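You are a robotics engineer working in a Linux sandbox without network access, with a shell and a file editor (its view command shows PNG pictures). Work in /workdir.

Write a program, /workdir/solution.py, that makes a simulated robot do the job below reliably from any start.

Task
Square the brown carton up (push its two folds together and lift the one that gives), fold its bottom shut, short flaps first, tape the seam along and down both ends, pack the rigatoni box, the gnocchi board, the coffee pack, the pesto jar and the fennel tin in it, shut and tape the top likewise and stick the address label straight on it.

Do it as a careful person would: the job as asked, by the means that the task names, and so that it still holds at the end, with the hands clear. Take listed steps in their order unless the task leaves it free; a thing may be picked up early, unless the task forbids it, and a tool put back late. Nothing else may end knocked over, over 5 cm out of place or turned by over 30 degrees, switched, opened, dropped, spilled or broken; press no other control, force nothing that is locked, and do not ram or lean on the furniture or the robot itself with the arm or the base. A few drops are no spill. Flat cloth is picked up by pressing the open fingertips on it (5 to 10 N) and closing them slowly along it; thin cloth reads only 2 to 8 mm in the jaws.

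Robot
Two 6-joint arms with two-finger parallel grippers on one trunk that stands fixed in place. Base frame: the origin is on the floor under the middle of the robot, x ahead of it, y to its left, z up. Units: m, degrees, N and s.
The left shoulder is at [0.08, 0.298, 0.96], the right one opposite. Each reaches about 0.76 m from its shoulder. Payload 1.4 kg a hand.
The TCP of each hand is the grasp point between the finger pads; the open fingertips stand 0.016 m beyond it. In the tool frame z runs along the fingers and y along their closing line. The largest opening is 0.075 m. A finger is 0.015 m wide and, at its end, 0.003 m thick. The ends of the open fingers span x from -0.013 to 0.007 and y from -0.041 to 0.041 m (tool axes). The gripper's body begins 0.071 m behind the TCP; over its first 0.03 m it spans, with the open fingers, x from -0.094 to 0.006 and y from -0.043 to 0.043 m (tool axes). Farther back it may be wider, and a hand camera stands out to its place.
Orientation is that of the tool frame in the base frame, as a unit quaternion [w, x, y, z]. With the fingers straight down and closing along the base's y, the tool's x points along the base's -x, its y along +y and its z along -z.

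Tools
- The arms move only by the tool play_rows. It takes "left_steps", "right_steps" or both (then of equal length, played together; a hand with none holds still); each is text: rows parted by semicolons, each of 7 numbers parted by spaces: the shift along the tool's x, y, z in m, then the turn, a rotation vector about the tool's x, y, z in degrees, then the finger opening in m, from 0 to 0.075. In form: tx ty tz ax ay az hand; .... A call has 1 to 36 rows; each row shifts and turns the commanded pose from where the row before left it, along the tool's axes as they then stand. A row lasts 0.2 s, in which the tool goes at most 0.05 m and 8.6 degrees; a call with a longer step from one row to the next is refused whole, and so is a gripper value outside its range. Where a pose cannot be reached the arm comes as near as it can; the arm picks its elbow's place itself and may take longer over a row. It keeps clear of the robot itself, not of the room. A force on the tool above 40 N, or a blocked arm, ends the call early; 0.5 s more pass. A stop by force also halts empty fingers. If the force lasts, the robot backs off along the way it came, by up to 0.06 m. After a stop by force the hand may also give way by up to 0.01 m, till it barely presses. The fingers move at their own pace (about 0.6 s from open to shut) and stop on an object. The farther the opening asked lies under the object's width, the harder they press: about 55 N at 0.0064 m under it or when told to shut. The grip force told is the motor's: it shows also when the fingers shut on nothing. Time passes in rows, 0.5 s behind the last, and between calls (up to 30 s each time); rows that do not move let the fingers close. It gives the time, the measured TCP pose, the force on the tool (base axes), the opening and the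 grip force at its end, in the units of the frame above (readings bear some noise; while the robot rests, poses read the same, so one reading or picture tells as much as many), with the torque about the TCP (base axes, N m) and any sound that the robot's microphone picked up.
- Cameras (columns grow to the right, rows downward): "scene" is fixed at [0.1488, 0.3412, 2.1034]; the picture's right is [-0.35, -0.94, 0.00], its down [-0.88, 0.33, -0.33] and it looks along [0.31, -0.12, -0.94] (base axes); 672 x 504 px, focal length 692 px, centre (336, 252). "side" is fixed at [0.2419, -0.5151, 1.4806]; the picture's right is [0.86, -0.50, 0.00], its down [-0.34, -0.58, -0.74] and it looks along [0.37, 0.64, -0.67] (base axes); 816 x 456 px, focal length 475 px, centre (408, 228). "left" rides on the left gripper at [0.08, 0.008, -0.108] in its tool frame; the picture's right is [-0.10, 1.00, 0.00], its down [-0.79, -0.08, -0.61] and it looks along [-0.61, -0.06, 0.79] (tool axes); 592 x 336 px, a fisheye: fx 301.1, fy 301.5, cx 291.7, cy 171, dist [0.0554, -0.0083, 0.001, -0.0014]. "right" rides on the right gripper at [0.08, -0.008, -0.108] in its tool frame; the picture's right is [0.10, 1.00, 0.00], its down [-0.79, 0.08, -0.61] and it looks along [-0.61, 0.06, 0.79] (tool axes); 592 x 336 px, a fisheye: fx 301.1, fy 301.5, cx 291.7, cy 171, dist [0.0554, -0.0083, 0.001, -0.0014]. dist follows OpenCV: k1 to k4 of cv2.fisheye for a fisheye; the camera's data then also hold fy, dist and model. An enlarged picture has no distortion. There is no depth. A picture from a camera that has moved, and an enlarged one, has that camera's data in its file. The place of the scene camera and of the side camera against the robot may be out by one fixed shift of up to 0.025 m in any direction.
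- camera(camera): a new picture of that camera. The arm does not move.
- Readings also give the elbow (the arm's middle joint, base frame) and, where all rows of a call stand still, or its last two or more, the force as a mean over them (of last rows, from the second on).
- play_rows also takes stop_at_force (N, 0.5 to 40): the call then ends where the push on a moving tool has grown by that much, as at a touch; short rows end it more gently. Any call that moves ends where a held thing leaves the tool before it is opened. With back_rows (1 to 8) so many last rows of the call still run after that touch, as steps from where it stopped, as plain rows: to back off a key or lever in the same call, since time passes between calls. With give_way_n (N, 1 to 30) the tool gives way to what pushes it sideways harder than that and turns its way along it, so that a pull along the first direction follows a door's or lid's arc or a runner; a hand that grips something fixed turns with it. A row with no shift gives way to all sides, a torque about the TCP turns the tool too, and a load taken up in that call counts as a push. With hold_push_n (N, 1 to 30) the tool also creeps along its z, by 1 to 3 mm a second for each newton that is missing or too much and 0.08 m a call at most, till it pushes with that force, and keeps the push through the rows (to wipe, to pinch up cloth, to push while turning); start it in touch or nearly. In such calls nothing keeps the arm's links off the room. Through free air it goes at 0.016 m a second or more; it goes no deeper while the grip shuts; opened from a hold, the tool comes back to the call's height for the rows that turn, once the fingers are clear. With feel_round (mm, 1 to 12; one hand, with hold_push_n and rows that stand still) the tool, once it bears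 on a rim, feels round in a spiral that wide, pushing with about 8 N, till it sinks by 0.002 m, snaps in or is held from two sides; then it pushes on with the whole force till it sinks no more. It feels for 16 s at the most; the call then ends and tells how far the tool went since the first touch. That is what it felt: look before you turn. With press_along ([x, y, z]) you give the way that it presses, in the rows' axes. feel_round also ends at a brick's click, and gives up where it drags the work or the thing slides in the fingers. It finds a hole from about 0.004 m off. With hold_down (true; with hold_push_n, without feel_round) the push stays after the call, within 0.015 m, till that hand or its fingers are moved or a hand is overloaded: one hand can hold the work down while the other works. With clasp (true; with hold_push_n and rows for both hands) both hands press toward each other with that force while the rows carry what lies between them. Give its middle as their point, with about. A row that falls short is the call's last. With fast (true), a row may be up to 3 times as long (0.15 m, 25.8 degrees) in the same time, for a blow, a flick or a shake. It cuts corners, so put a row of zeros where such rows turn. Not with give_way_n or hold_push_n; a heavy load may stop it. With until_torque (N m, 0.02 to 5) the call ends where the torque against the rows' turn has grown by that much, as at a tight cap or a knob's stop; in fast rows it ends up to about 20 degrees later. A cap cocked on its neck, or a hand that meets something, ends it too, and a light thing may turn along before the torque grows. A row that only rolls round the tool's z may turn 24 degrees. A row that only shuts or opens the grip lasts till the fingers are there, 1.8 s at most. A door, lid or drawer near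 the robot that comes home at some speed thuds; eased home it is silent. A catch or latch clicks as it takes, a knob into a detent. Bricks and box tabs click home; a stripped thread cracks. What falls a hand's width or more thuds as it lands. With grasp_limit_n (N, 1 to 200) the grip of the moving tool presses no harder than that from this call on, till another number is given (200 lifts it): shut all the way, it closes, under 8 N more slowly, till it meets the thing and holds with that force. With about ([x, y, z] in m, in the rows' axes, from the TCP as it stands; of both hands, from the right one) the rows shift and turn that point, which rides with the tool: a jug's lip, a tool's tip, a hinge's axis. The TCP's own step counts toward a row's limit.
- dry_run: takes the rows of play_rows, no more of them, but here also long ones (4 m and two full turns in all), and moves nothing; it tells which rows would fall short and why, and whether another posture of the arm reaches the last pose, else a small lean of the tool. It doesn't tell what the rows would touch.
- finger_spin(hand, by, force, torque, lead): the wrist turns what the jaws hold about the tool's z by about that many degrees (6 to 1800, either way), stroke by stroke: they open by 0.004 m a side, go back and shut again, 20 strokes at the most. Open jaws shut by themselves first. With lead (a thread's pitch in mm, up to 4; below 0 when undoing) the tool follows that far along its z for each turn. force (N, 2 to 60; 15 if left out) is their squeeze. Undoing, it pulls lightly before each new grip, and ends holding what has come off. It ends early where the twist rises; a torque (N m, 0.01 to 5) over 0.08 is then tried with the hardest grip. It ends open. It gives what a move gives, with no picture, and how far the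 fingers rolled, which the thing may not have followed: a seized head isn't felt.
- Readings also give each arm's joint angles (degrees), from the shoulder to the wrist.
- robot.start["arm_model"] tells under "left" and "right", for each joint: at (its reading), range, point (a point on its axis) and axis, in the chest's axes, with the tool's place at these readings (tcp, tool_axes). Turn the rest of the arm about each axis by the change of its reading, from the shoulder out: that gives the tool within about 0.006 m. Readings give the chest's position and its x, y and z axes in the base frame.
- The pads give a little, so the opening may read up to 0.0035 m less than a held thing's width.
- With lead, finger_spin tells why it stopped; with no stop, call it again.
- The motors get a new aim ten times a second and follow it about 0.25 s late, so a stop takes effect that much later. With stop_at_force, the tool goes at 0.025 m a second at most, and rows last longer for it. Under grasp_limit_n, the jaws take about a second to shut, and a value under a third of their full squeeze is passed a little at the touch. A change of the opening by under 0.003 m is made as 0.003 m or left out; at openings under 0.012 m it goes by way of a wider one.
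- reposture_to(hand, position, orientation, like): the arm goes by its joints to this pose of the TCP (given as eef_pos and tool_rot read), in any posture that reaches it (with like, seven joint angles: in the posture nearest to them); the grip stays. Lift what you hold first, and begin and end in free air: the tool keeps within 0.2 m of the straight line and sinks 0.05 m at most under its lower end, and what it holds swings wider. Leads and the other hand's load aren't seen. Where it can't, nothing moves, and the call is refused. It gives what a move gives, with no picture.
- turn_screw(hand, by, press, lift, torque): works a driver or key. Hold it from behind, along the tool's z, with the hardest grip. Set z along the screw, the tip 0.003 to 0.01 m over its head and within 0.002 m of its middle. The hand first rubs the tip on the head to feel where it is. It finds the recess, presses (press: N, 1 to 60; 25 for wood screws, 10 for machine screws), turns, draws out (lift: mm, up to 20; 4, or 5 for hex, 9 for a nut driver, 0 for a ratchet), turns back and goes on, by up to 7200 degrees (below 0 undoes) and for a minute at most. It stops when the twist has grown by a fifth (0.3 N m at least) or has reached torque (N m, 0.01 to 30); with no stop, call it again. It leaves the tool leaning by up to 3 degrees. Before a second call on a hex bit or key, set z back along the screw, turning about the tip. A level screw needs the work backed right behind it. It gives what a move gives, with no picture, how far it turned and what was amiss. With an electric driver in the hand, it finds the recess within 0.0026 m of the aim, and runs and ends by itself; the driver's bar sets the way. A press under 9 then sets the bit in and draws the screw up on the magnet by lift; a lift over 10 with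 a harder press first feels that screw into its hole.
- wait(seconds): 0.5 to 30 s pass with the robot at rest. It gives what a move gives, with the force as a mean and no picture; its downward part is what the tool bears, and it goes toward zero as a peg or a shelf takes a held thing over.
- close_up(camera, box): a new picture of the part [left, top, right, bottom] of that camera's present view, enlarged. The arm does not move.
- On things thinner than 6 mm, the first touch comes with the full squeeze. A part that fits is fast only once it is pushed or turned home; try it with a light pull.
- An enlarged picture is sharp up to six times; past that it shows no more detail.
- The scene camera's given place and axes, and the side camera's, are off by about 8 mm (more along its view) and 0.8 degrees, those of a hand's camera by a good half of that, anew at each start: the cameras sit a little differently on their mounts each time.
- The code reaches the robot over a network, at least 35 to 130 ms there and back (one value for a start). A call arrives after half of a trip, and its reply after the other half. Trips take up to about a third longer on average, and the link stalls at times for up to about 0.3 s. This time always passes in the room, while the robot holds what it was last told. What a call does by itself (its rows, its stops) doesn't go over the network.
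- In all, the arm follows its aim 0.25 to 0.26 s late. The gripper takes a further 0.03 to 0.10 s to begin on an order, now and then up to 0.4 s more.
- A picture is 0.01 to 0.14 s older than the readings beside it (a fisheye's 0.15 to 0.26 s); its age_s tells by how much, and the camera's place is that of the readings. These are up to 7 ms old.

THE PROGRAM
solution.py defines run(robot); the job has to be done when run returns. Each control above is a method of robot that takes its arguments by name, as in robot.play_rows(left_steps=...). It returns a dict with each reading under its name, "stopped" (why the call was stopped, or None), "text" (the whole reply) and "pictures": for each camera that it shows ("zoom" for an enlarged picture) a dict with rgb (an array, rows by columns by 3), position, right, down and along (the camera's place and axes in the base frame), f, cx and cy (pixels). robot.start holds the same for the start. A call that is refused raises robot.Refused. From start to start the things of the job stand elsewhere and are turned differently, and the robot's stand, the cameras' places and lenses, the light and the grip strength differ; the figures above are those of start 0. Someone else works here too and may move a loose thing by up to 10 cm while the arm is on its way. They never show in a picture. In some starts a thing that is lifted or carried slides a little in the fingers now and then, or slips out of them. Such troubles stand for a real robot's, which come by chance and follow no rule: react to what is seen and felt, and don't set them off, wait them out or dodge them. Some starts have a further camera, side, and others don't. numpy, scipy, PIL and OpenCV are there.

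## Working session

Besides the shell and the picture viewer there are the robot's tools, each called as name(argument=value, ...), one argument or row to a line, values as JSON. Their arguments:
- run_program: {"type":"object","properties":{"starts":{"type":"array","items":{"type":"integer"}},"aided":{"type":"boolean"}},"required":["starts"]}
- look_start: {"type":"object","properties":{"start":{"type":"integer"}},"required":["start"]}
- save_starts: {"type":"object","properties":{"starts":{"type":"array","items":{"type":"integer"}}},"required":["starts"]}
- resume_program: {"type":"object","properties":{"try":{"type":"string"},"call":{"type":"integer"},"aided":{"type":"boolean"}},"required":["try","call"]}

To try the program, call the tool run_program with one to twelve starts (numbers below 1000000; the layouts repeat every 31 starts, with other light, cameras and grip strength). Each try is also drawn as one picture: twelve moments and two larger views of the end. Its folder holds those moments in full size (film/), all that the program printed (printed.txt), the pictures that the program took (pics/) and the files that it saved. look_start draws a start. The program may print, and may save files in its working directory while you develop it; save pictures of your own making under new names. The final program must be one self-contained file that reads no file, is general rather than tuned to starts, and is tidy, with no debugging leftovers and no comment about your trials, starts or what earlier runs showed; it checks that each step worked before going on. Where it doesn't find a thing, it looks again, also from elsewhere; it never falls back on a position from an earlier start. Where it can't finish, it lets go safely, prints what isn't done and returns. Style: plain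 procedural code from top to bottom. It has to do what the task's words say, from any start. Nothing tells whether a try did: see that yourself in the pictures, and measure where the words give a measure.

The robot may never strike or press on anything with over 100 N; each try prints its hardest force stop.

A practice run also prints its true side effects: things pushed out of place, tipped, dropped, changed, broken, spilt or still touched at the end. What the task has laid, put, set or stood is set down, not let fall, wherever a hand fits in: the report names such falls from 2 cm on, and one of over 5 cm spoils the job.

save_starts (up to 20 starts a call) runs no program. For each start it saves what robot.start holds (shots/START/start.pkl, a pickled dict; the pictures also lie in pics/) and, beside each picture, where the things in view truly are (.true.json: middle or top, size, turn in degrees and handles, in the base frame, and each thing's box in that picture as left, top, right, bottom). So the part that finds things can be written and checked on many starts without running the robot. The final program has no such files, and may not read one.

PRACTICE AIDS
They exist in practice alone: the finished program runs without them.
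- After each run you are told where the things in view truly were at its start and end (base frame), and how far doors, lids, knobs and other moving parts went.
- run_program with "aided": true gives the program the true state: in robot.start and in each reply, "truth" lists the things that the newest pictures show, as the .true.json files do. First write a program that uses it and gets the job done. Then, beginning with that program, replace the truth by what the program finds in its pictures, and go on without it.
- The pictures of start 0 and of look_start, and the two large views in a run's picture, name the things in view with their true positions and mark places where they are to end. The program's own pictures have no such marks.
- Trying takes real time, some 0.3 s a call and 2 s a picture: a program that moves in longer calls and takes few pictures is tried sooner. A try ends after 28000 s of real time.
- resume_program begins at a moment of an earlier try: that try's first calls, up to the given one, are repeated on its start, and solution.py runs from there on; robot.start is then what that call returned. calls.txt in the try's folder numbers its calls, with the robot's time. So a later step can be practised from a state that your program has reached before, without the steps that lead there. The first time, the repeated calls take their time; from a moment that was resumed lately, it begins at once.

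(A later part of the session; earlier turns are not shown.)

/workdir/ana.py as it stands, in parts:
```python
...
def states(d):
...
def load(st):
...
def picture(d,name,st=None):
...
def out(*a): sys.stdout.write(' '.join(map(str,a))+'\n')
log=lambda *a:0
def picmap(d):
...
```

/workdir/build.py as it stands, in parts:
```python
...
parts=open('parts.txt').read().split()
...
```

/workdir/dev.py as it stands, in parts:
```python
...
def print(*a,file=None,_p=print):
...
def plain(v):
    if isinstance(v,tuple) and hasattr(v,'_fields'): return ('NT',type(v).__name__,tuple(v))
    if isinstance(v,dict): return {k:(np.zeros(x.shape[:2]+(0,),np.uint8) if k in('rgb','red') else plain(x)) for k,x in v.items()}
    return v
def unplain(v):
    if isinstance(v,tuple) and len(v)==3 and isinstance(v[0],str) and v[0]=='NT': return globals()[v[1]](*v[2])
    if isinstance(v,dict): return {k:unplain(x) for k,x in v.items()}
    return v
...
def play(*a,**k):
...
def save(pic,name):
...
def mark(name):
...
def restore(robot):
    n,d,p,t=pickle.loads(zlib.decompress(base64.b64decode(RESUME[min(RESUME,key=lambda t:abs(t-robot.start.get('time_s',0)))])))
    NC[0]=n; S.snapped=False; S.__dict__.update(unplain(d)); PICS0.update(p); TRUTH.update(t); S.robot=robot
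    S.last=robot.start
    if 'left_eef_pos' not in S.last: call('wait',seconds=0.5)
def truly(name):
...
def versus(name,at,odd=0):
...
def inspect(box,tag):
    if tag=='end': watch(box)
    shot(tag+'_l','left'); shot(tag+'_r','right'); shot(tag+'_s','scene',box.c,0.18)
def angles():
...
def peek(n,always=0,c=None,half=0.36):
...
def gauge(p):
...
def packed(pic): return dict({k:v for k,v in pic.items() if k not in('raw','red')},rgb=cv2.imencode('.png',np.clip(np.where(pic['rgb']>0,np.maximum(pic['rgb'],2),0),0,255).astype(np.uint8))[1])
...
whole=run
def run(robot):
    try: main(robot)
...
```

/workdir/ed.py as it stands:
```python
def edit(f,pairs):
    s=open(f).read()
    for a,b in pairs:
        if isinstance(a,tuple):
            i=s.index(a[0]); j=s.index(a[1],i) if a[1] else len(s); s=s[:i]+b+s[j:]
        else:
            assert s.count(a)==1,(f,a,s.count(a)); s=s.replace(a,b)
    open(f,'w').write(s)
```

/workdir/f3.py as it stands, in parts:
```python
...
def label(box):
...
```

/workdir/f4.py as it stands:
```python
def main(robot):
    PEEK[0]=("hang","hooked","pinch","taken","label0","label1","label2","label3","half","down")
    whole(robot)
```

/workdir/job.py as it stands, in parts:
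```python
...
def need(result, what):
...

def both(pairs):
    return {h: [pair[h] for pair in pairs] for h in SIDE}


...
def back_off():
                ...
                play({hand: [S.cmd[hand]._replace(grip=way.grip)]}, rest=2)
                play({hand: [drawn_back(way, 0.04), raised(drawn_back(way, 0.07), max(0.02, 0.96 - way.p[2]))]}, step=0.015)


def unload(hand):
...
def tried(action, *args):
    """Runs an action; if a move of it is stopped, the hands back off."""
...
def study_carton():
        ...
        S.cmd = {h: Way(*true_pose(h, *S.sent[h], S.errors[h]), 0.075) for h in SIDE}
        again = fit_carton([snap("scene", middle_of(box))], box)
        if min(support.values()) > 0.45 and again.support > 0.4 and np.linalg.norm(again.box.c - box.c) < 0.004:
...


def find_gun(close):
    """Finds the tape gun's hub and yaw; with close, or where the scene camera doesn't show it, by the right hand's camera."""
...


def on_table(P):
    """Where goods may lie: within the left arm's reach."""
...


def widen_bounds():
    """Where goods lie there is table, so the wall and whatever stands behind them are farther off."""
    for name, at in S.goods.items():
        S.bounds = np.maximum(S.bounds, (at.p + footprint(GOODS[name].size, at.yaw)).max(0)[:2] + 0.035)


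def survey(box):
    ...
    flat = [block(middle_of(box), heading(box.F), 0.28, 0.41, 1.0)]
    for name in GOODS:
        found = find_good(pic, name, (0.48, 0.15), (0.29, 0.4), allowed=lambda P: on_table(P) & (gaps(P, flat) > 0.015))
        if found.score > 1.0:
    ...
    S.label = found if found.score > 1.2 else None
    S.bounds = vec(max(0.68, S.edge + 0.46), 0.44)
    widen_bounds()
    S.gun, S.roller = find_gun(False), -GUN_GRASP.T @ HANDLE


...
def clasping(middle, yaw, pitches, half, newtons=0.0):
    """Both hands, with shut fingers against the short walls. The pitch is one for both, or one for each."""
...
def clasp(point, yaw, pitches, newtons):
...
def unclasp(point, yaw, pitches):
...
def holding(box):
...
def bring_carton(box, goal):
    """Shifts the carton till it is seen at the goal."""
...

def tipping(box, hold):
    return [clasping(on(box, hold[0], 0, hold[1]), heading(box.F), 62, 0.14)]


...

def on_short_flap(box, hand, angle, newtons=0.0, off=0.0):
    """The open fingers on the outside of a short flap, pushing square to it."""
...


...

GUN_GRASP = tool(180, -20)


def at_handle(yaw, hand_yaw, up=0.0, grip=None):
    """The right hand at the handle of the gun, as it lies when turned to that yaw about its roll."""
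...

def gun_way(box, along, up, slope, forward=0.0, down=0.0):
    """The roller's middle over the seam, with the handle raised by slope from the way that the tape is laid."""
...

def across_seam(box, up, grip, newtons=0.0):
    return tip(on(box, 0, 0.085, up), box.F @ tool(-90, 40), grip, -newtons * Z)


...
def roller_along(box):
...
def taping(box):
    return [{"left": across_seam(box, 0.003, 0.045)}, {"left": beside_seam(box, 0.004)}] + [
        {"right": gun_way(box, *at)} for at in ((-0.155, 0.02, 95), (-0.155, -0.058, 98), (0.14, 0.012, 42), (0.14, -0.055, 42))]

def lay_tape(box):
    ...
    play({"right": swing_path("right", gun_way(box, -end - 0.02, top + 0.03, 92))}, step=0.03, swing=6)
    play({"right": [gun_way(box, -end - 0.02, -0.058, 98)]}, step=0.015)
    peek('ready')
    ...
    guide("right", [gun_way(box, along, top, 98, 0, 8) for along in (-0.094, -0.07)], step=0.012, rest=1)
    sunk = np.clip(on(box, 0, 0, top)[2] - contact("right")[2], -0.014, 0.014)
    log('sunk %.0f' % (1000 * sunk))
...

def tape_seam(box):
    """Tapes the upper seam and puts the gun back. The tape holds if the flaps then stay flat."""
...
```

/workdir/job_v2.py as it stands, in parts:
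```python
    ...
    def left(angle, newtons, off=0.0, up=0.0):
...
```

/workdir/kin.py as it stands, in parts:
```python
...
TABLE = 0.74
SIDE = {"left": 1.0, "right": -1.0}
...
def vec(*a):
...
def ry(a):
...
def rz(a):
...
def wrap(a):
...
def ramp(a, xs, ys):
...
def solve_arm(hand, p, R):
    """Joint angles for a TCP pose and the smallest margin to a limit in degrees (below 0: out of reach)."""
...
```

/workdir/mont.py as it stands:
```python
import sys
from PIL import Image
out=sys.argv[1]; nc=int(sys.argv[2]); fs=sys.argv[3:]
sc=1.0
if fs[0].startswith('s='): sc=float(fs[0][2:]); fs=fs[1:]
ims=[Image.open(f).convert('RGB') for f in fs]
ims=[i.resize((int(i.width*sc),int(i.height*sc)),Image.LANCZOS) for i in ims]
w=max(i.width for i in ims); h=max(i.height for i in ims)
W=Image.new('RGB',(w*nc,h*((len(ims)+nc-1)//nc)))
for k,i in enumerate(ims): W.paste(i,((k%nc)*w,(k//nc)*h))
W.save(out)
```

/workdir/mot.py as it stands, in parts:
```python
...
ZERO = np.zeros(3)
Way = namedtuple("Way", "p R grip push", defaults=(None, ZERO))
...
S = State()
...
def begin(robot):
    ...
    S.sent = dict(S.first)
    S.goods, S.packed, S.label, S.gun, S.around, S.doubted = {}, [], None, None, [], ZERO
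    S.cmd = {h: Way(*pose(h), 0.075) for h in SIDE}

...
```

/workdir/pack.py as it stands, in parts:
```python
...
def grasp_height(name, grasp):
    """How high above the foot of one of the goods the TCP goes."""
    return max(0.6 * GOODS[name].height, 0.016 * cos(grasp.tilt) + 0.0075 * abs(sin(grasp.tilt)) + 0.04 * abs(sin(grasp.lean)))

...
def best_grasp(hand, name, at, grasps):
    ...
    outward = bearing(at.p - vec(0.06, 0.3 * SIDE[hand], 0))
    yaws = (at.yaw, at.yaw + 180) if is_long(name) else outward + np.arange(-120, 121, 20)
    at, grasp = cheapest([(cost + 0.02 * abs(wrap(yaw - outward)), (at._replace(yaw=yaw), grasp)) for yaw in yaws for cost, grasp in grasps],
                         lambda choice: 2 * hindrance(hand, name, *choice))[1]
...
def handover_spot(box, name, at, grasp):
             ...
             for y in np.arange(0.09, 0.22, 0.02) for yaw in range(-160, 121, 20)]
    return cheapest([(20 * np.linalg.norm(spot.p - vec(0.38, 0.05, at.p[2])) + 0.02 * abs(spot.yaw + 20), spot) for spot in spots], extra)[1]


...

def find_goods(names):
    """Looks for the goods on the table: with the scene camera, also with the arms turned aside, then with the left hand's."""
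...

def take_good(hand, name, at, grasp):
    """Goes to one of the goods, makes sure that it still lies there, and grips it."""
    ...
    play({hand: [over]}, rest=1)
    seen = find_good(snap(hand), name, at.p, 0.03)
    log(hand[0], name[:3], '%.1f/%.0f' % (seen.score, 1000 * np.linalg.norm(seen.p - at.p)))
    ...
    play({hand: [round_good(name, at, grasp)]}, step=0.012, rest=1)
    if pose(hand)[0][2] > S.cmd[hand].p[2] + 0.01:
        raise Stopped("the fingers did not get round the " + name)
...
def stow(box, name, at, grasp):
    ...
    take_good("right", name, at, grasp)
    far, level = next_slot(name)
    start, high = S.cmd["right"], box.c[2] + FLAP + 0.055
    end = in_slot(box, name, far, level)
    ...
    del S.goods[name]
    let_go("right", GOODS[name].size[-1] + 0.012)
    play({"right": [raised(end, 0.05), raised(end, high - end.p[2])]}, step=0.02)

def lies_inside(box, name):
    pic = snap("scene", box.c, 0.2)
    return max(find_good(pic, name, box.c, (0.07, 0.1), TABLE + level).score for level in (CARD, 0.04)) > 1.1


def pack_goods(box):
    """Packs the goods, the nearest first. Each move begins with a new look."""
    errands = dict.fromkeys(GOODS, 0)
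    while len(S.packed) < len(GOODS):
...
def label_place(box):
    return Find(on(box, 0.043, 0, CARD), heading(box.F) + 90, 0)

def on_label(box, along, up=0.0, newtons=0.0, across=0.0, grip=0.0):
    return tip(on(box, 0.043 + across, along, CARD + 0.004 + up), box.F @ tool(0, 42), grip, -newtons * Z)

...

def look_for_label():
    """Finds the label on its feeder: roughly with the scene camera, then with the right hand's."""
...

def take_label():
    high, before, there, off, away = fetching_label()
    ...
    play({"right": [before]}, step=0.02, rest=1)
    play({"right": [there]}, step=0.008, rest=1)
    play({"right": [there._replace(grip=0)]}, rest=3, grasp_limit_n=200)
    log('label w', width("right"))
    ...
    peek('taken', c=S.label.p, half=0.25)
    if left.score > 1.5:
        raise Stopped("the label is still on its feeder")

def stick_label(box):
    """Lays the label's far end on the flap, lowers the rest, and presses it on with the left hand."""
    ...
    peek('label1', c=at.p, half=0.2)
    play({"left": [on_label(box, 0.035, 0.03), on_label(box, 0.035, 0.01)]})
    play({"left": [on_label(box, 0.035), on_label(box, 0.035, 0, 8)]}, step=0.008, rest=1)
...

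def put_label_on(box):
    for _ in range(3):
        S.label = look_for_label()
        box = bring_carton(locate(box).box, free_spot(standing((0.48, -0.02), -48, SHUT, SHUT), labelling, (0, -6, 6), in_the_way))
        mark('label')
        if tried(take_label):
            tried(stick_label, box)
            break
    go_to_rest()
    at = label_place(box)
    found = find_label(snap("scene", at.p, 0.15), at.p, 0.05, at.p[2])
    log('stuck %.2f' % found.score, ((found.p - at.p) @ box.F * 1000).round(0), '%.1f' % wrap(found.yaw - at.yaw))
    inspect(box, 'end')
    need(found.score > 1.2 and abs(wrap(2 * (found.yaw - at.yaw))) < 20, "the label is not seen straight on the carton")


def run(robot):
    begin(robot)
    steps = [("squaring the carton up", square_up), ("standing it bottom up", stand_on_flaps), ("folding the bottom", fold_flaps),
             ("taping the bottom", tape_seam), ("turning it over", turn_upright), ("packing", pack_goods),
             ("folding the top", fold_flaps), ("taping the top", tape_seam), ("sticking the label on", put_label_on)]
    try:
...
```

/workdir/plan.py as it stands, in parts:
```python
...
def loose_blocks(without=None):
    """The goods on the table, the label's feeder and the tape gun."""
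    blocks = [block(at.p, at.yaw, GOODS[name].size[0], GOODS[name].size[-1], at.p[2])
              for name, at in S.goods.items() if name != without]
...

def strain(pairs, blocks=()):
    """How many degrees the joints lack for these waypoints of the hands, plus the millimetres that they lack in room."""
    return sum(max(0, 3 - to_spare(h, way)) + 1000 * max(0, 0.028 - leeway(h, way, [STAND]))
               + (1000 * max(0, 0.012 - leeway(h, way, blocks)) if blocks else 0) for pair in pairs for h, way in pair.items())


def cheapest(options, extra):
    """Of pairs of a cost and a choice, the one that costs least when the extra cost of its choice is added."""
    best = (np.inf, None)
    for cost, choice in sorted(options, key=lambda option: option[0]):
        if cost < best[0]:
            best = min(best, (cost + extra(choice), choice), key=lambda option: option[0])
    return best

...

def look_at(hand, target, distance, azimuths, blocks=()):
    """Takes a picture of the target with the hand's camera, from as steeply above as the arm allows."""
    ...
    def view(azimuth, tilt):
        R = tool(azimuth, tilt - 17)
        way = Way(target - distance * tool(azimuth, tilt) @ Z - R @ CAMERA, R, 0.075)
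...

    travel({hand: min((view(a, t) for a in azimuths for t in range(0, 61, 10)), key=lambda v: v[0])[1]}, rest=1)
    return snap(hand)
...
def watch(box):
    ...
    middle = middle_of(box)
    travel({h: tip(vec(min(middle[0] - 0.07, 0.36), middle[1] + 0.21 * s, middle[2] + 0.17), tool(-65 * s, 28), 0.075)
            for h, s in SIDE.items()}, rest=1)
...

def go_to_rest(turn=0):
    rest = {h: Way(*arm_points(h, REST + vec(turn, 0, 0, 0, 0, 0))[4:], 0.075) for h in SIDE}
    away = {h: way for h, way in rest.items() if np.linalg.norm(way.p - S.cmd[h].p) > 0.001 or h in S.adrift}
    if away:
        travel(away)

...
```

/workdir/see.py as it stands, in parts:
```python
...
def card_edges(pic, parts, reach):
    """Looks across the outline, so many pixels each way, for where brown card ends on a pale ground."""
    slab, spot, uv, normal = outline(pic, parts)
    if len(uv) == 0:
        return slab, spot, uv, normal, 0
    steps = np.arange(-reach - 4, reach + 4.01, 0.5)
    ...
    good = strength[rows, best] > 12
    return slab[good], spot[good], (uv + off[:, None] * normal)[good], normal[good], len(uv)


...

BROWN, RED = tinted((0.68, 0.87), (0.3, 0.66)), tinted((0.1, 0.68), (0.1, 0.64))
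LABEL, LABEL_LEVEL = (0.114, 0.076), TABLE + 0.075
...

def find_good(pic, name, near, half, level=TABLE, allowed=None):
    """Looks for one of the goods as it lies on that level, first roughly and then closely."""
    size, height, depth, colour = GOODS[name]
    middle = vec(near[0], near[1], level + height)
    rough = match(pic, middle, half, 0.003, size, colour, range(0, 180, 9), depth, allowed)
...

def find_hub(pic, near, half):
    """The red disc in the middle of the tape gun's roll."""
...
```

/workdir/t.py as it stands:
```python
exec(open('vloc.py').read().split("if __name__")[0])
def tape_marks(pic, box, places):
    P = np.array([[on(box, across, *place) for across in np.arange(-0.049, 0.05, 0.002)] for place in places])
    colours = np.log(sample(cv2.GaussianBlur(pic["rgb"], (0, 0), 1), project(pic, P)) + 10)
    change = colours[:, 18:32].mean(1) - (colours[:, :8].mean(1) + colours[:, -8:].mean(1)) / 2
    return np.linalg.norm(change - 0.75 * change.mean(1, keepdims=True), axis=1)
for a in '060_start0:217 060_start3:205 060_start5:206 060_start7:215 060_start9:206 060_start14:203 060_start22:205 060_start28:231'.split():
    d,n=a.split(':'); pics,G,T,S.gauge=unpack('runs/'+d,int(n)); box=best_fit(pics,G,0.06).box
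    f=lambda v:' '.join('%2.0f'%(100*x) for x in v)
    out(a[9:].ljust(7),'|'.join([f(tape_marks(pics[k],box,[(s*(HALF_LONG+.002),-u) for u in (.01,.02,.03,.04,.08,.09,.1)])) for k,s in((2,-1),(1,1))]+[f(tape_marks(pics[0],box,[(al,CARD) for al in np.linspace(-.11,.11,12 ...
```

```bash
cd /workdir; mkdir -p bak2; cp kin.py mot.py see.py plan.py job.py pack.py dev.py bak2/; cat > t1.py <<'EOF'
from ed import edit
edit('mot.py',[
("""    S.goods, S.packed, S.label, S.gun, S.around, S.doubted = {}, [], None, None, [], ZERO
""","""    S.goods, S.shapes, S.packed, S.label, S.around, S.doubted = {}, dict(GOODS), [], None, [], ZERO
    S.gun, S.gun_home, S.gun_taken = None, None, False
    S.edge, S.bounds = 0.0, vec(0.68, 0.44)
"""),
])
edit('see.py',[
("""    return slab[good], spot[good], (uv + off[:, None] * normal)[good], normal[good], len(uv)
""","""    ray = np.einsum("nk,nkj->nj", spot, parts[slab]) - pic["position"]
    before_table = pic["position"][0] + ray[:, 0] * (TABLE - pic["position"][2]) / np.minimum(ray[:, 2], -1e-6) > S.edge
    return slab[good], spot[good], (uv + off[:, None] * normal)[good], normal[good], (good | before_table).sum()
"""),
('''    """Looks across the outline, so many pixels each way, for where brown card ends on a pale ground."""
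''','''    """Looks across the outline, so many pixels each way, for where brown card ends on a pale ground.

    Gives the points that it found, and how many it should have found."""
'''),
(('''

def find_good(pic, name''','''    middle = vec(near[0], near[1], level + height)'''),'''TOPPLED = {"pesto jar": Good((0.053, 0.05), 0.027, 0.0, tinted((0.82, 1.4), (0.3, 0.75))),
           "fennel tin": Good((0.054, 0.04), 0.028, 0.0, tinted((0.97, 1.6), (1.025, 2.0)))}


def find_good(pic, shape, near, half, level=TABLE, allowed=None):
    """Looks for one of the goods as it lies on that level, first roughly and then closely."""
    size, height, depth, colour = shape
'''),
('''def find_hub(pic''','''def tape_marks(pic, box, places):
    """How much the colour in the carton's middle differs from that on both sides, at places given as along and up."""
    P = np.array([[on(box, across, *place) for across in np.arange(-0.049, 0.05, 0.002)] for place in places])
    colours = np.log(sample(cv2.GaussianBlur(pic["rgb"], (0, 0), 1), project(pic, P)) + 10)
    change = colours[:, 18:32].mean(1) - (colours[:, :8].mean(1) + colours[:, -8:].mean(1)) / 2
    return np.linalg.norm(change - 0.75 * change.mean(1, keepdims=True), axis=1)


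def find_hub(pic'''),
])
edit('plan.py',[
("block(at.p, at.yaw, GOODS[name].size[0], GOODS[name].size[-1], at.p[2])","block(at.p, at.yaw, S.shapes[name].size[0], S.shapes[name].size[-1], at.p[2])"),
(('''def strain(pairs''','''def cheapest'''),'''def strain(pairs, blocks=()):
    """How many degrees the joints lack for these waypoints of the hands, plus the millimetres that they lack in room."""
    total = 0.0
    for hand, way in (item for pair in pairs for item in pair.items()):
        points, radii = arm_balls(hand, way)
        lacks = [0.028 - (gaps(points, [STAND]) - radii).min(), points[-1, 1] + radii[-1] - S.bounds[1]]
        if blocks:
            lacks.append(0.012 - (gaps(points, blocks) - radii).min())
        total += max(0, 3 - to_spare(hand, way)) + 1000 * np.maximum(0, lacks).sum()
    return total


'''),
('''def look_at(hand''','''def get_to(goals, rest=0):
    """Like travel, with a second try after backing off."""
    if not tried(travel, goals, rest):
        travel(goals, rest)


def look_at(hand'''),
("tool(azimuth, tilt - 17)","tool(azimuth, tilt - 20)"),
("    travel({hand: min((view","    get_to({hand: min((view"),
("    travel({h: tip(vec(min(middle[0]","    get_to({h: tip(vec(min(middle[0]"),
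("def go_to_rest(turn=0):","def go_to_rest():"),
("REST + vec(turn, 0, 0, 0, 0, 0))[4:]","REST)[4:]"),
("        travel(away)","        get_to(away)"),
])
edit('job.py',[
('''def both(pairs):''','''def doubt(place, name):
    """Breaks a move off for a new look, unless such a look has just shown the thing at this same place."""
    if np.linalg.norm(place - S.doubted) > 0.005:
        S.doubted = place
        raise Stopped("the %s is not where it was seen" % name)


def both(pairs):'''),
("""                play({hand: [drawn_back(way, 0.04), raised(drawn_back(way, 0.07), max(0.02, 0.96 - way.p[2]))]}, step=0.015)
""","""                paths = [[drawn_back(way, 0.6 * by), raised(drawn_back(way, by), max(0.02, 0.96 - way.p[2]))] for by in (0.07, 0.03, 0)]
                play({hand: min(paths, key=lambda path: strain([{hand: path[-1]}]) // 8)}, step=0.015)
"""),
(('''def find_gun(close)''','''def on_table'''),'''def hub_of(handle):
    return handle._replace(p=handle.p + rz(handle.yaw) @ vec(0.128, 0.024, 0))


def find_gun(close):
    """Finds the tape gun's hub and yaw; with close, or where the scene camera doesn't show it, by the right hand's camera."""
    near = S.gun or Find(vec(S.edge + 0.25, -0.45, TABLE + 0.05), 10, 0)
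    pic = snap("scene")
    for shift in ((0, 0), (0, 0), (-0.03, -0.08), (-0.03, 0.08), (0.08, 0), (-0.08, 0), None):
        hub = find_hub(pic, near.p, 0.2)
        handle = find_handle(pic, hub.p)
        log('gun %.2f %.2f' % (hub.score, handle.score))
        if hub.score > 0.8:
            near = Find(hub.p, handle.yaw if handle.score > 1.1 else near.yaw, 0)
        if hub.score > 0.9 and handle.score > 1.1 and not close:
            return hub_of(handle)
        if shift:
            target = near.p + rz(near.yaw) @ vec(-0.07, -0.012, 0) + vec(shift[0], shift[1] - 0.02, 0)
            pic, close = look_at("right", target, 0.32, (-80, 100), S.around), False
    raise Unfinished("the tape gun was not found")


'''),
("footprint(GOODS[name].size, at.yaw)","footprint(S.shapes[name].size, at.yaw)"),
("""    for name in GOODS:
        found = find_good(pic, name, (0.48""","""    for name, shape in GOODS.items():
        found = find_good(pic, shape, (0.48"""),
("""    S.bounds = vec(max(0.68, S.edge + 0.46), 0.44)
""","""    S.bounds[0] = max(S.bounds[0], S.edge + 0.46)
"""),
("""    S.gun, S.roller = find_gun(False), -GUN_GRASP.T @ HANDLE
""","""    S.gun = S.gun_home = find_gun(False)
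    S.roller = -GUN_GRASP.T @ HANDLE
"""),
(('''def tipping(box, hold)''','''def on_short_flap('''),'''NEAR_RIM, NEAR_WALL = (0, -0.01), (-0.055, -0.066)


def tipping(box, hold):
    return [clasping(on(box, hold[0], 0, hold[1]), heading(box.F), 45, 0.14)]


def tip_over(box, goal, hold):
    """Lifts the carton by its short walls at the hold (across, up), so that it swings a quarter forward, and sets it down."""
    a, b = (on(at, hold[0], 0, hold[1]) for at in (box, goal))
    yaws = heading(box.F), heading(goal.F)
    clasp(a, yaws[0], 45, 7)
    peek('clasp')
    high = max(a[2], b[2]) + 0.06
    path = [(0, min(high, a[2] + 0.06), 40), (0.6, high, 20), (1, high - 0.01, 0), (1, high - 0.025, 17)]
    play(both([clasping(vec(*(a + t * (b - a))[:2], z), ramp(t, [0, 1], yaws), pitch, 0.124, 7) for t, z, pitch in path]),
         step=0.015, swing=5, rest=2)
    peek('hang')
    play(both([clasping(b, yaws[1], 17, 0.124, 7)]), step=0.008, rest=2)
    unclasp(b, yaws[1], 17)


def lying_spot(lower):
    return free_spot(lying((0.44, -0.07), 0, lower=lower), lambda at: tipping(at, NEAR_RIM))


def tipping_spot():
    return free_spot(standing((0.45, -0.08), 0, SHUT), lambda at: tipping(at, NEAR_WALL) + holding(at))


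def stand_up(box, goal):
    """Stands the lying carton on its far end."""
    if strain(tipping(box, NEAR_RIM), loose_blocks()) > 4:
        box = bring_carton(box, lying_spot(box.lower))
    tried(tip_over, box, goal, NEAR_RIM)
    return locate(goal, lying(on(goal, 0.03, 0, 0), heading(goal.F), lower=box.lower), box).box


def stand_on_flaps(box):
    """Stands the squared carton on its top flaps, with its bottom up."""
    for _ in range(3):
        box = stand_up(box, free_spot(standing((0.42, -0.04), 0), folding, (0, -10, 10)))
        if not is_lying(box):
            return box
    raise Unfinished("the carton does not stand")


def turn_upright(box):
    """Turns the carton onto its taped bottom, a quarter turn at a time."""
    for _ in range(5):
        if is_lying(box):
            box = stand_up(box, packing_spot())
        else:
            if strain(tipping(box, NEAR_WALL), loose_blocks()) > 4:
                box = bring_carton(box, tipping_spot())
            goal = lying_spot(SHUT)
            tried(tip_over, box, Box(on(goal, 0, 0, -WALL), goal.F @ ry(180)), NEAR_WALL)
            box = locate(goal, standing(on(goal, 0, 0, -0.02), heading(goal.F), lower=SHUT), box).box
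        if box.lower == SHUT and not is_lying(box):
            return bring_carton(box, packing_spot())
    raise Unfinished("the carton does not get onto its bottom")


'''),
(('''def at_handle(yaw''','''def gun_way('''),'''def at_handle(gun, yaw, hand_yaw, up=0.0, grip=None, pivot=HUB, aside=0.0):
    """The right hand at the handle of the gun, as it lies when turned to that yaw about the pivot."""
    pivot_place = vec(*gun.p[:2], TABLE + 0.029 + up) + rz(gun.yaw) @ (pivot - HUB)
    return Way(pivot_place + rz(yaw) @ (HANDLE - pivot + aside * Y), rz(hand_yaw) @ GUN_GRASP, grip)


def yaw_in_reach(gun, pivot=HUB):
    """The nearest yaw of the gun at which the wrist can take its handle."""
    for yaw in gun.yaw + np.arange(60):
        if solve_arm("right", *at_handle(gun, yaw, yaw, pivot=pivot)[:2])[0][5] - S.errors["right"][5] < 113:
            break
    return yaw


def fetch_gun():
    """Swings the handle round to where the wrist can take it, grips it and lifts the gun."""
    gun = find_gun(True)
    if np.linalg.norm(gun.p - S.gun.p) > 0.03 and not S.gun_taken:
        S.gun_home = gun
    S.gun, yaw, held = gun, gun.yaw, yaw_in_reach(gun)
    travel({"right": at_handle(gun, yaw, held - 3, 0.14, 0.07)}, rest=1)
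    seen = hub_of(find_handle(snap("right"), gun.p))
    log('handle %.2f' % seen.score, ((seen.p - gun.p) @ rz(yaw) * 1000)[:2].round(0), wrap(seen.yaw - yaw), held - yaw)
    if seen.score < 0.9 or np.linalg.norm(seen.p - gun.p) > 0.014:
        doubt(gun.p, "tape gun")
    S.gun_taken = True
    play({"right": [at_handle(gun, yaw, held - 3, up) for up in (0.05, 0)]}, rest=1)
    play({"right": [at_handle(gun, turned, held, 0, grip) for turned, grip in (((yaw + held) / 2, 0.05), (held, 0.035), (held, 0))]},
         step=0.008, rest=4, grasp_limit_n=200)
    if not 0.018 < width("right") < 0.027:
        raise Stopped("the gun's handle is not in the jaws")
    S.point["right"] = S.roller = -GUN_GRASP.T @ HANDLE
    S.sources["right"] = S.cmd["right"]
    S.load["right"] = (4.8, S.point["right"] + GUN_GRASP.T @ GUN_MASS)
    play({"right": [at_handle(gun, held, held, 0.05)]}, step=0.012)
    play({"right": [at_handle(gun, held, held, 0.24)]})


def lay_gun_down():
    """Sets the gun down at its own place and pushes its handle back round with the loose jaws."""
    def way(yaw, up=0.0, grip=None, aside=0.0):
        return at_handle(S.gun_home, yaw, held, up, grip, GUN_PIVOT, aside)

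    yaw, held = S.gun_home.yaw, yaw_in_reach(S.gun_home, GUN_PIVOT)
    slack = ramp(held - yaw, [0, 8], [0, 0.018])
    play({"right": swing_path("right", way(held, 0.24)) + [way(held, 0.04)]}, step=0.02, swing=5)
    play({"right": [way(held)]}, step=0.008, rest=1)
    unload("right")
    S.gun = S.gun_home
    play({"right": [way(held, 0, 0.03), way((yaw + held) / 2, 0, 0.04), way(yaw, 0, 0.05, slack), way(yaw, 0, 0.07)]}, step=0.008, rest=1)
    play({"right": [way(yaw, 0.05), way(yaw, 0.22)]})


def return_gun():
    """Puts the gun back till it is seen to lie where it lay."""
    for tries in range(4):
        if "right" in S.sources:
            tried(lay_gun_down)
        go_to_rest()
        S.gun = find_gun(False)
        log('back', ((S.gun.p - S.gun_home.p) * 1000)[:2].round(0), wrap(S.gun.yaw - S.gun_home.yaw))
        if np.linalg.norm(S.gun.p - S.gun_home.p) < 0.035 and abs(wrap(S.gun.yaw - S.gun_home.yaw)) < 22:
            S.gun_taken = False
            return
        if tries < 3:
            tried(fetch_gun)
    print("Not done: the tape gun does not lie as it lay.")


'''),
('''def across_seam(box, up, grip, newtons=0.0):
    return tip(on(box, 0, 0.085, up), box.F @ tool(-90, 40), grip, -newtons * Z)
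''','''def across_seam(box, up, grip, newtons=0.0, backing=0.0):
    return tip(on(box, 0, 0.085, up), box.F @ tool(-90, 40), grip, box.F @ vec(0, -backing, -newtons))
'''),
(('''    play({"right": [gun_way(box, -end - 0.02, -0.058, 98)]}''','''    sunk = np.clip'''),'''    play({"right": [gun_way(box, -end - 0.02, -0.062, 98)]}, step=0.015)
    peek('ready')
    holding_down, backing = S.cmd["left"], across_seam(box, 0.003, 0.045, 20, 5)
    play({"right": [gun_way(box, -end, -0.062, 98, push) for push in (0, 11)], "left": [holding_down, backing]}, step=0.008, rest=1)
    S.into = box.F @ Y
    guide("right", [gun_way(box, roller_along(box), up, 98, 11) for up in (-0.053, -0.032, -0.014)], step=0.008)
    peek('wall')
    edge = roller_along(box)
    log('edge %.0f' % (1000 * (edge + end)))
    box = box._replace(c=on(box, 0, edge + end, 0))
    for up in np.arange(-0.009, 0.04, 0.003):
        play({"right": [gun_way(box, -end, up, 98, 9)]}, step=0.006)
        if roller_along(box) > 0.016 - end:
            break
    else:
        raise Stopped("the roller does not get over the rim")
    log('up %.0f %.0f' % (1000 * up, 1000 * (roller_along(box) + end)))
    along = max(-0.104, roller_along(box) + 0.004)
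    play({"right": [gun_way(box, along, top, 98, 2, 5)], "left": [holding_down]}, step=0.008)
    guide("right", [gun_way(box, along + by, top, 98, 0, 8) for by in (0.008, 0.03)], step=0.012, rest=1)
'''),
("((-0.155, 0.02, 95), (-0.155, -0.058, 98)","((-0.155, 0.02, 95), (-0.155, -0.062, 98)"),
(('''def tape_seam(box)''',None),'''def is_taped(box):
    """Whether tape is seen all along the seam and well down both ends."""
    watch(box)
    scene, *hands = carton_pictures(box)
    top = tape_marks(scene, box, [(along, CARD) for along in np.linspace(-0.11, 0.11, 12)])
    ends = [tape_marks(pic, box, [(s * (HALF_LONG + 0.002), -down) for down in (0.012, 0.02, 0.028, 0.036)])
            for pic, s in zip(hands, SIDE.values())]
    log('marks', *[(100 * m).round().astype(int) for m in (np.sort(top)[:3], *ends)])
    return np.sort(top)[1] > 0.04 and np.min(ends) > 0.05


def tape_seam(box, next_spot):
    """Tapes the upper seam, puts the gun back, brings the carton to where it is needed next and looks at the tape."""
    strips = 0
    for _ in range(6):
        box = bring_carton(box, free_spot(standing((0.42, -0.12), 50, SPRUNG, box.lower)._replace(upper=box.upper),
                                          lambda at: taping(at) + holding(at), (0, 4)))
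        mark('turn%d' % bool(S.packed))
        if tried(fetch_gun):
            tried(lay_tape, box)
        if S.gun_taken:
            return_gun()
        box = locate(box._replace(upper=SHUT), box._replace(upper=SPRUNG)).box
        if box.upper == SHUT:
            box, strips = bring_carton(box, next_spot()), strips + 1
            if is_taped(box):
                return box
            if strips == 2:
                print("Not sure: the tape holds, but it is not seen all along the seam and down both ends.")
                return box
    raise Unfinished("the tape does not hold the flaps")


def tape_bottom(box):
    return tape_seam(box, tipping_spot)


def tape_top(box):
    return tape_seam(box, labelling_spot)
'''),
("standing((0.42, -0.12), 50, SPRUNG, box.lower)._replace(upper=box.upper),\n                                          lambda at","standing((0.42, -0.12), 50, box.upper, box.lower), lambda at"),
("GUN_GRASP = tool(180, -20)","GUN_GRASP, GUN_PIVOT = tool(180, -20), HANDLE + vec(0.14, 0.015, 0.003)"),
])
edit('pack.py',[
("max(0.6 * GOODS[name].height,","max(0.6 * S.shapes[name].height,"),
("""    yaws = (at.yaw, at.yaw + 180) if is_long(name) else outward + np.arange(-120, 121, 20)
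""","""    if len(S.shapes[name].size) == 1:
        yaws = outward + np.arange(-120, 121, 20)
    else:
        yaws = at.yaw + np.arange(0, 360, 180 if is_long(name) else 90)
"""),
("""    return cheapest([(20 * np.linalg.norm(spot.p - vec(0.38, 0.05, at.p[2])) + 0.02 * abs(spot.yaw + 20), spot) for spot in spots], extra)[1]
""","""    return cheapest([(20 * np.linalg.norm(spot.p - vec(0.38, 0.05, at.p[2])) + 30 * max(0, S.edge + 0.11 - spot.p[0])
                      + 0.02 * abs(spot.yaw + 20), spot) for spot in spots], extra)[1]
"""),
(('''def find_goods(names)''','''def take_good'''),'''def spot_good(pic, name, handled):
    """Notes where the picture shows one of the goods on the table. One that was handled may also have toppled."""
    def allowed(P):
        return on_table(P) & (gaps(P, S.around) > 0.01)

    def apart(P):
        return allowed(P) & (gaps(P, loose_blocks(name)) > 0.01)

    areas = [(S.goods[name].p, 0.12)] * (name in S.goods) + [((0.48, 0.12), (0.29, 0.43))]
    searches = [(S.shapes[name], area, allowed, 1.3) for area in areas]
    if handled:
        searches += [(TOPPLED.get(name, GOODS[name]), area, apart, 1.1) for area in areas]
    for shape, (near, half), where, enough in searches:
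        found = find_good(pic, shape, near, half, allowed=where)
        if found.score > enough:
            S.goods[name], S.shapes[name] = found, shape
            log(versus(name, found, 1), *shape.size) if versus(name, found, 1) else None
            widen_bounds()
            return True
    return False


def lies_inside(box, name):
    pic = snap("scene", box.c, 0.2)
    return max(find_good(pic, S.shapes[name], box.c, (0.07, 0.1), TABLE + level).score for level in (CARD, 0.04)) > 1.1


def search_table(name, handled):
    """Looks for one of the goods with the left hand's camera, and with the scene camera past the arm's new place."""
    for target in [S.goods[name].p] * (name in S.goods) + [vec(x, y, TABLE) for x, y in ((0.42, 0.28), (0.55, 0.12))]:
        pic = look_at("left", target, 0.36, (-60, -30, 0), S.around)
        if spot_good(snap("scene"), name, handled) or spot_good(pic, name, handled):
            return True
    return False


def find_goods(box, errands):
    """Gives the goods that are seen on the table, and notes those that have slipped into the carton."""
    go_to_rest()
    pic, names = snap("scene"), [name for name in GOODS if name not in S.packed]
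    seen = [name for name in names if spot_good(pic, name, False)]
    for name in names:
        if name in seen:
            continue
        log('miss', name)
        if name == S.carried and lies_inside(box, name):
            S.packed.append(name)
            del S.goods[name]
        elif errands[name] and spot_good(pic, name, True) or search_table(name, errands[name]):
            seen.append(name)
    go_to_rest()
    return seen


'''),
(('''    seen = find_good(snap(hand), name''','''    if pose(hand)[0][2] > S.cmd'''),'''    seen = find_good(snap(hand), S.shapes[name], at.p, 0.03)
    along, across, _ = (seen.p - at.p) @ rz(at.yaw)
    log(hand[0], name[:3], '%.1f/%.0f/%.0f' % (seen.score, 1000 * along, 1000 * across))
    if seen.score < 0.55 or abs(across) > 0.018 or abs(along) > 0.026:
        doubt(at.p, name)
    else:
        at = at._replace(p=at.p + np.clip(across, -0.01, 0.01) * rz(at.yaw) @ Y)
    play({hand: [round_good(name, at, grasp, back) for back in (0.05, 0)]}, step=0.012, rest=1)
'''),
("""    far, level = next_slot(name)
    start, high""","""    S.carried, (far, level) = name, next_slot(name)
    start, high"""),
("""    let_go("right", GOODS[name].size[-1] + 0.012)""","""    let_go("right", min(0.075, width("right") + 0.014))"""),
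(('''def lies_inside(box, name):
    pic = snap("scene", box.c, 0.2)
    return max(find_good(pic, name''','''def pack_goods'''),''),
(('''    errands = dict.fromkeys(GOODS, 0)''','''        again = fit_carton'''),'''    errands, S.carried = dict.fromkeys(GOODS, 0), None
    while len(S.packed) < len(GOODS):
        seen = [name for name in find_goods(box, errands) if errands[name] < 8]
        if len(S.packed) == len(GOODS):
            break
        need(seen, "not packed: " + ", ".join(name for name in GOODS if name not in S.packed))
'''),
("on(box, 0.043, 0, CARD)","on(box, 0.041, 0, CARD)"),
("on(box, 0.043 + across","on(box, 0.041 + across"),
(('''def look_for_label''','''def take_label'''),'''def labelling_spot():
    return free_spot(standing((0.46, -0.04), -15, SHUT, SHUT), labelling, (0, -10, 10), in_the_way if S.label else lambda box: 0)


def look_for_label():
    """Finds the label on its feeder with the scene camera or, failing that, with the right hand's."""
    go_to_rest()
    rough = find_label(snap("scene"), (0.65, -0.3), (0.22, 0.22), LABEL_LEVEL)
    found = find_label(snap("scene", rough.p, 0.15), rough.p, 0.02, LABEL_LEVEL)
    near = S.label.p if S.label else vec(S.edge + 0.45, -0.27, LABEL_LEVEL)
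    for shift in (0, 0.1, -0.1):
        log('label', versus('address label', found))
        if found.score > 1.3:
            break
        found = find_label(look_at("right", near + shift * Y, 0.27, (-30, 0, 30), S.around), near + shift * Y, 0.12, LABEL_LEVEL)
    need(found.score > 1.3, "the label was not found")
    return found


'''),
("""    play({"right": [there]}, step=0.008, rest=1)
""","""    seen = find_label(snap("scene", S.label.p, 0.15), S.label.p, 0.03, LABEL_LEVEL)
    log('still %.2f %.0f' % (seen.score, 1000 * np.linalg.norm(seen.p - S.label.p)))
    if seen.score < 0.9 or np.linalg.norm(seen.p - S.label.p) > 0.008:
        doubt(S.label.p, "label")
    play({"right": [there]}, step=0.008, rest=1)
"""),
("    if left.score > 1.5:","    if left.score > 1.2:"),
('''def stick_label(box):''','''def dab(box, along, across=0.0, grip=0.0):
    """Waypoints that lift the left fingers off the label and press them on it at another place."""
    here = S.cmd["left"]
    return [here._replace(push=ZERO), raised(here, 0.012)] + [on_label(box, along, up, push, across, grip) for up, push in ((0.012, 0), (0, 0), (0, 10))]


def stick_label(box):'''),
(('''    play({"left": [on_label(box, 0.035, 0.03)''','''def put_label_on'''),'''    play({"left": [on_label(box, 0.035, 0.03)]})
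    for along in (0.035, 0.005):
        play({"left": dab(box, along)}, step=0.008, rest=1)
    peek('label2', c=at.p, half=0.2)
    play({"right": [at_label(at, 18, 0, 0.011, 0.008), at_label(at, 20, 0.03, 0.012, 0.008)]}, step=0.006, rest=1)
    peek('label3', c=at.p, half=0.2)
    play({"right": [at_label(at, 35, 0.1, 0.08, 0.008)]})
    for place in ((-0.025, 0, 0), (-0.048, 0, 0), (0, 0.024, 0.075), (0, -0.024, 0.075)):
        play({"left": dab(box, *place)}, step=0.012, rest=1)
    play({"left": [on_label(box, 0, up, 0, -0.024, 0.075) for up in (0, 0.12)]}, step=0.02)


'''),
(('''def put_label_on''','''def run(robot)'''),'''def put_label_on(box):
    for _ in range(4):
        S.label = look_for_label()
        box = bring_carton(locate(box).box, labelling_spot())
        mark('label')
        if tried(take_label):
            tried(stick_label, box)
            break
    at = label_place(locate(box).box)
    inspect(box, 'end')
    go_to_rest()
    found = find_label(snap("scene", at.p, 0.15), at.p, 0.05, at.p[2])
    log('stuck %.2f' % found.score, ((found.p - at.p) @ box.F * 1000).round(0), '%.1f' % wrap(found.yaw - at.yaw))
    need(found.score > 1.2 and abs(wrap(2 * (found.yaw - at.yaw))) < 20, "the label is not seen straight on the carton")


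'''),
('("taping the bottom", tape_seam)','("taping the bottom", tape_bottom)'),
('("taping the top", tape_seam)','("taping the top", tape_top)'),
])
edit('dev.py',[("    if tag=='end': watch(box)\n",""),
("NC[0]=n; S.snapped=False;","NC[0]=n; S.snapped=False; S.shapes=dict(GOODS); S.gun_taken=False; S.carried=None;"),
("    S.last=robot.start\n","    S.last=robot.start; S.gun_home=getattr(S,'gun_home',S.gun)\n"),
("if isinstance(v,tuple) and hasattr(v,'_fields'): return","if isinstance(v,tuple) and type(v).__name__=='Good': return ('GD',[(d,k) for d in('GOODS','TOPPLED') for k,x in globals()[d].items() if x is v][0])\n    if isinstance(v,tuple) and hasattr(v,'_fields'): return"),
("def unplain(v):\n","def unplain(v):\n    if isinstance(v,tuple) and len(v)==2 and isinstance(v[0],str) and v[0]=='GD': return globals()[v[1][0]][v[1][1]]\n"),
])
EOF
python3 t1.py && python3 build.py f4.py && cat ana.py | cut -c1-200 && python3 -m pyflakes solution.py 2>&1 | head
```

```text
import pickle,sys,glob,numpy as np
src=''.join(open(f).read() for f in ['kin.py','mot.py','see.py','plan.py','job.py','pack.py'])+open('dev.py').read()
exec(src)
def states(d):
    f=open(d+'/states.pkl','rb'); L=[]
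    while True:
        try: L.append(pickle.load(f))
        except EOFError: return L
def load(st):
    n,d,p,t=st; S.__dict__.update(unplain(d)); TRUTH.clear(); TRUTH.update(t); NC[0]=n
import json
def picture(d,name,st=None):
    j=json.load(open(d+'/pics/'+name+'.json')); cam=name.split('_')[1]; cam='scene' if cam=='zoom' else cam
    pic={k:(vec(*v) if isinstance(v,list) and k!='dist' else v) for k,v in j.items()}; pic['rgb']=np.array(Image.open(d+'/pics/'+name+'.png').convert('RGB'))
    S.last={}
    for h in SIDE:
        q=Rot.from_matrix(S.sent[h][1]).as_quat(); S.last.update({h+'_eef_pos':list(S.sent[h][0]),h+'_tool_rot':[q[3],*q[:3]],h+'_grip_width':S.cmd[h].grip})
    return developed(pic,cam)
def out(*a): sys.stdout.write(' '.join(map(str,a))+'\n')
log=lambda *a:0
def picmap(d):
    calls=[l.split() for l in open(d+'/calls.txt')]; n=[int(c[0]) for c in calls if c[-1] in('camera','close_up')]
    names=sorted(f.split('/')[-1][:-4] for f in glob.glob(d+'/pics/*.png') if not f.split('/')[-1].startswith('000'))
    names.sort(key=lambda s:int(s.split('_')[0])); return dict(zip(n,names))
python3.13: No module named pyflakes
```

```bash
cd /workdir; export OMP_NUM_THREADS=1 OPENBLAS_NUM_THREADS=1; cat > t.py <<'EOF'
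exec(open('ana.py').read())
d='runs/060_start3'; L=states(d); M={v:k for k,v in picmap(d).items()}
for name in ('408_scene','412_left','414_zoom'):
    n=M[name]; st=[s for s in L if s[0]<=n][-1]; load(st); S.shapes=dict(GOODS)
    pic=picture(d,name); t=TRUTH['pesto jar']; p=gauge(t['centre'])
    out(name,n,p,t['tilt'],t['yaw'])
    for k,shape in (('up',GOODS['pesto jar']),('top',TOPPLED['pesto jar']),('tin',TOPPLED['fennel tin'])):
        for near,half in ((S.goods['pesto jar'].p,0.12),((0.48,0.12),(0.29,0.43))):
            f=find_good(pic,shape,near,half,allowed=lambda P:on_table(P)&(gaps(P,S.around)>0.01)&(gaps(P,loose_blocks('pesto jar'))>0.01)); out('  ',k,f.p,f.yaw,'%.2f'%f.score)
    if name!='414_zoom':
        f=find_good(pic,TOPPLED['pesto jar'],S.goods['pesto jar'].p,0.12); rgb,seen,P=top_view(pic,f.p,0.07,0.0005)
        Image.fromarray(np.clip(rgb,0,255).astype(np.uint8)).save('v/a_%s.png'%name)
st=L[0]
for s in L:
    if len(s[1].get('goods',{}))==5: st=s; break
load(st); pic=picture(d,[v for k,v in picmap(d).items() if 'scene' in v and k>st[0]][0]); t=S.goods['fennel tin']
P=vec(*t.p[:2],0.76); out(t.p)
EOF
python3 t.py; python3 mont.py v/m.png 2 s=1 v/a_408_scene.png v/a_412_left.png
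```

```text
408_scene 367 [0.412 0.109 0.765] 90 -39.0
   up [0.416 0.123 0.793] 0.0 0.66
   up [0.416 0.124 0.793] 0.0 0.66
   top [0.417 0.118 0.767] 139.0 0.97
   top [0.416 0.118 0.767] 139.0 0.96
   tin [0.259 0.049 0.768] 88.0 0.98
   tin [0.259 0.049 0.768] 87.0 0.98
412_left 371 [0.412 0.109 0.765] 90 -39.0
   up [0.391 0.127 0.793] 0.0 0.59
   up [0.39  0.127 0.793] 0.0 0.57
   top [0.419 0.121 0.767] 142.0 0.83
   top [0.42  0.121 0.767] 142.0 0.82
   tin [0.411 0.112 0.768] 148.0 0.53
   tin [0.41  0.112 0.768] 148.0 0.52
414_zoom 373 [0.412 0.109 0.765] 90 -39.0
   up [0.424 0.112 0.793] 0.0 0.43
   up [ 0.301 -0.18   0.793] 0.0 0.33
   top [0.412 0.112 0.767] 50.0 0.66
   top [ 0.216 -0.215  0.767] 111.0 0.50
   tin [0.416 0.108 0.768] 50.0 0.49
   tin [ 0.298 -0.196  0.768] 92.0 0.62
[0.724 0.152 0.78 ]
```

View /workdir/v/m.png

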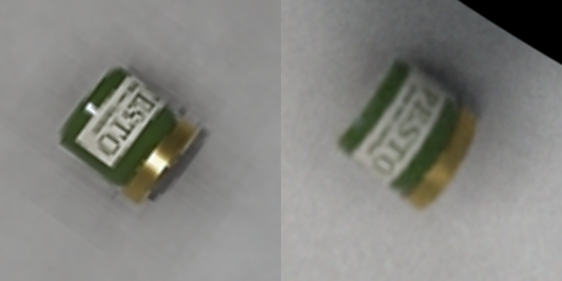

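```bash
cd /workdir; export OMP_NUM_THREADS=1 OPENBLAS_NUM_THREADS=1; cat > t.py <<'EOF'
import json,glob
from PIL import Image
ims=[]
for n in (0,3,5,7,9,14,22,28):
    for f in glob.glob('shots/%d/pics/*side*.true.json'%n):
        T={t['name']:t for t in json.load(open(f))['things']}
        for g in ('fennel tin',):
            if g in T:
                b=T[g]['box'] if 'box' in T[g] else T[g]['box_px']; c=((b[0]+b[2])/2,(b[1]+b[3])/2)
                ims.append(Image.open(f.replace('.true.json','.png')).convert('RGB').crop((c[0]-25,c[1]-25,c[0]+25,c[1]+25)).resize((200,200),Image.BICUBIC))
M=Image.new('RGB',(200*len(ims),200))
for i,m in enumerate(ims): M.paste(m,(200*i,0))
M.save('v/m.png'); print(len(ims))
EOF
python3 t.py
```

```text
8
```

View /workdir/v/m.png

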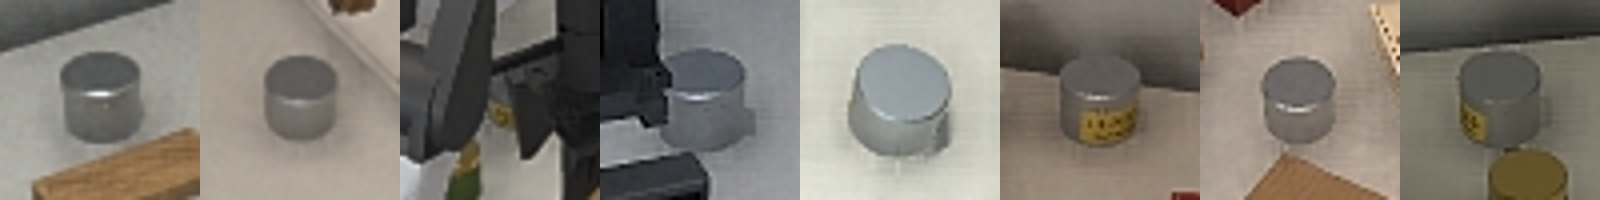

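```bash
cd /workdir; export OMP_NUM_THREADS=1 OPENBLAS_NUM_THREADS=1; cat > t1.py <<'EOF'
from ed import edit
edit('see.py',[
('''BROWN, RED =''','''def unlike_table(rgb):
    colours = np.log(rgb + 15)
    return np.clip(np.abs(colours - np.median(colours[rgb.min(2) >= np.median(rgb.min(2))], 0)).max(2) / 0.1 - 1.7, 0, 1)


BROWN, RED ='''),
(('TOPPLED = {','''

def find_good'''),'''TOPPLED = {"pesto jar": Good((0.053, 0.05), 0.027, 0.0, unlike_table), "fennel tin": Good((0.054, 0.04), 0.028, 0.0, unlike_table)}
'''),
])
EOF
python3 t1.py; cat > t.py <<'EOF'
exec(open('ana.py').read())
d='runs/060_start3'; L=states(d); M={v:k for k,v in picmap(d).items()}
for name in ('408_scene','412_left'):
    n=M[name]; st=[s for s in L if s[0]<=n][-1]; load(st); S.shapes=dict(GOODS)
    pic=picture(d,name); t=TRUTH['pesto jar']; p=gauge(t['centre'])
    out(name,n,p,t['tilt'],t['yaw'])
    for k,shape in (('top',TOPPLED['pesto jar']),('tin',TOPPLED['fennel tin'])):
        for near,half,ex in ((S.goods['pesto jar'].p,0.12,0),((0.48,0.12),(0.29,0.43),0),((0.48,0.12),(0.29,0.43),1)):
            f=find_good(pic,shape,near,half,allowed=lambda P:on_table(P)&(gaps(P,S.around)>0.03)&(gaps(P,loose_blocks('pesto jar'))>0.02)&(P[...,0]>S.edge+0.02)&(np.linalg.norm((P-p)[...,:2],axis=-1)>0.06*ex)); out('  ',k,f.p,f.yaw,'%.2f'%f.score)
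EOF
python3 t.py
```

```text
408_scene 367 [0.412 0.109 0.765] 90 -39.0
   top [0.417 0.118 0.767] 139.0 1.21
   top [0.417 0.119 0.767] 141.0 1.21
   top [0.354 0.546 0.767] -2.0 0.62
   tin [0.419 0.122 0.768] 141.0 1.09
   tin [0.419 0.122 0.768] 141.0 1.09
   tin [0.361 0.54  0.768] 177.0 0.81
412_left 371 [0.412 0.109 0.765] 90 -39.0
   top [0.419 0.121 0.767] 142.0 1.02
   top [0.42  0.121 0.767] 142.0 1.01
   top [ 0.567 -0.11   0.767] 141.0 0.16
   tin [0.416 0.123 0.768] 155.0 1.01
   tin [0.4   0.125 0.768] 65.0 0.90
   tin [ 0.716 -0.109  0.768] 74.0 0.95
```

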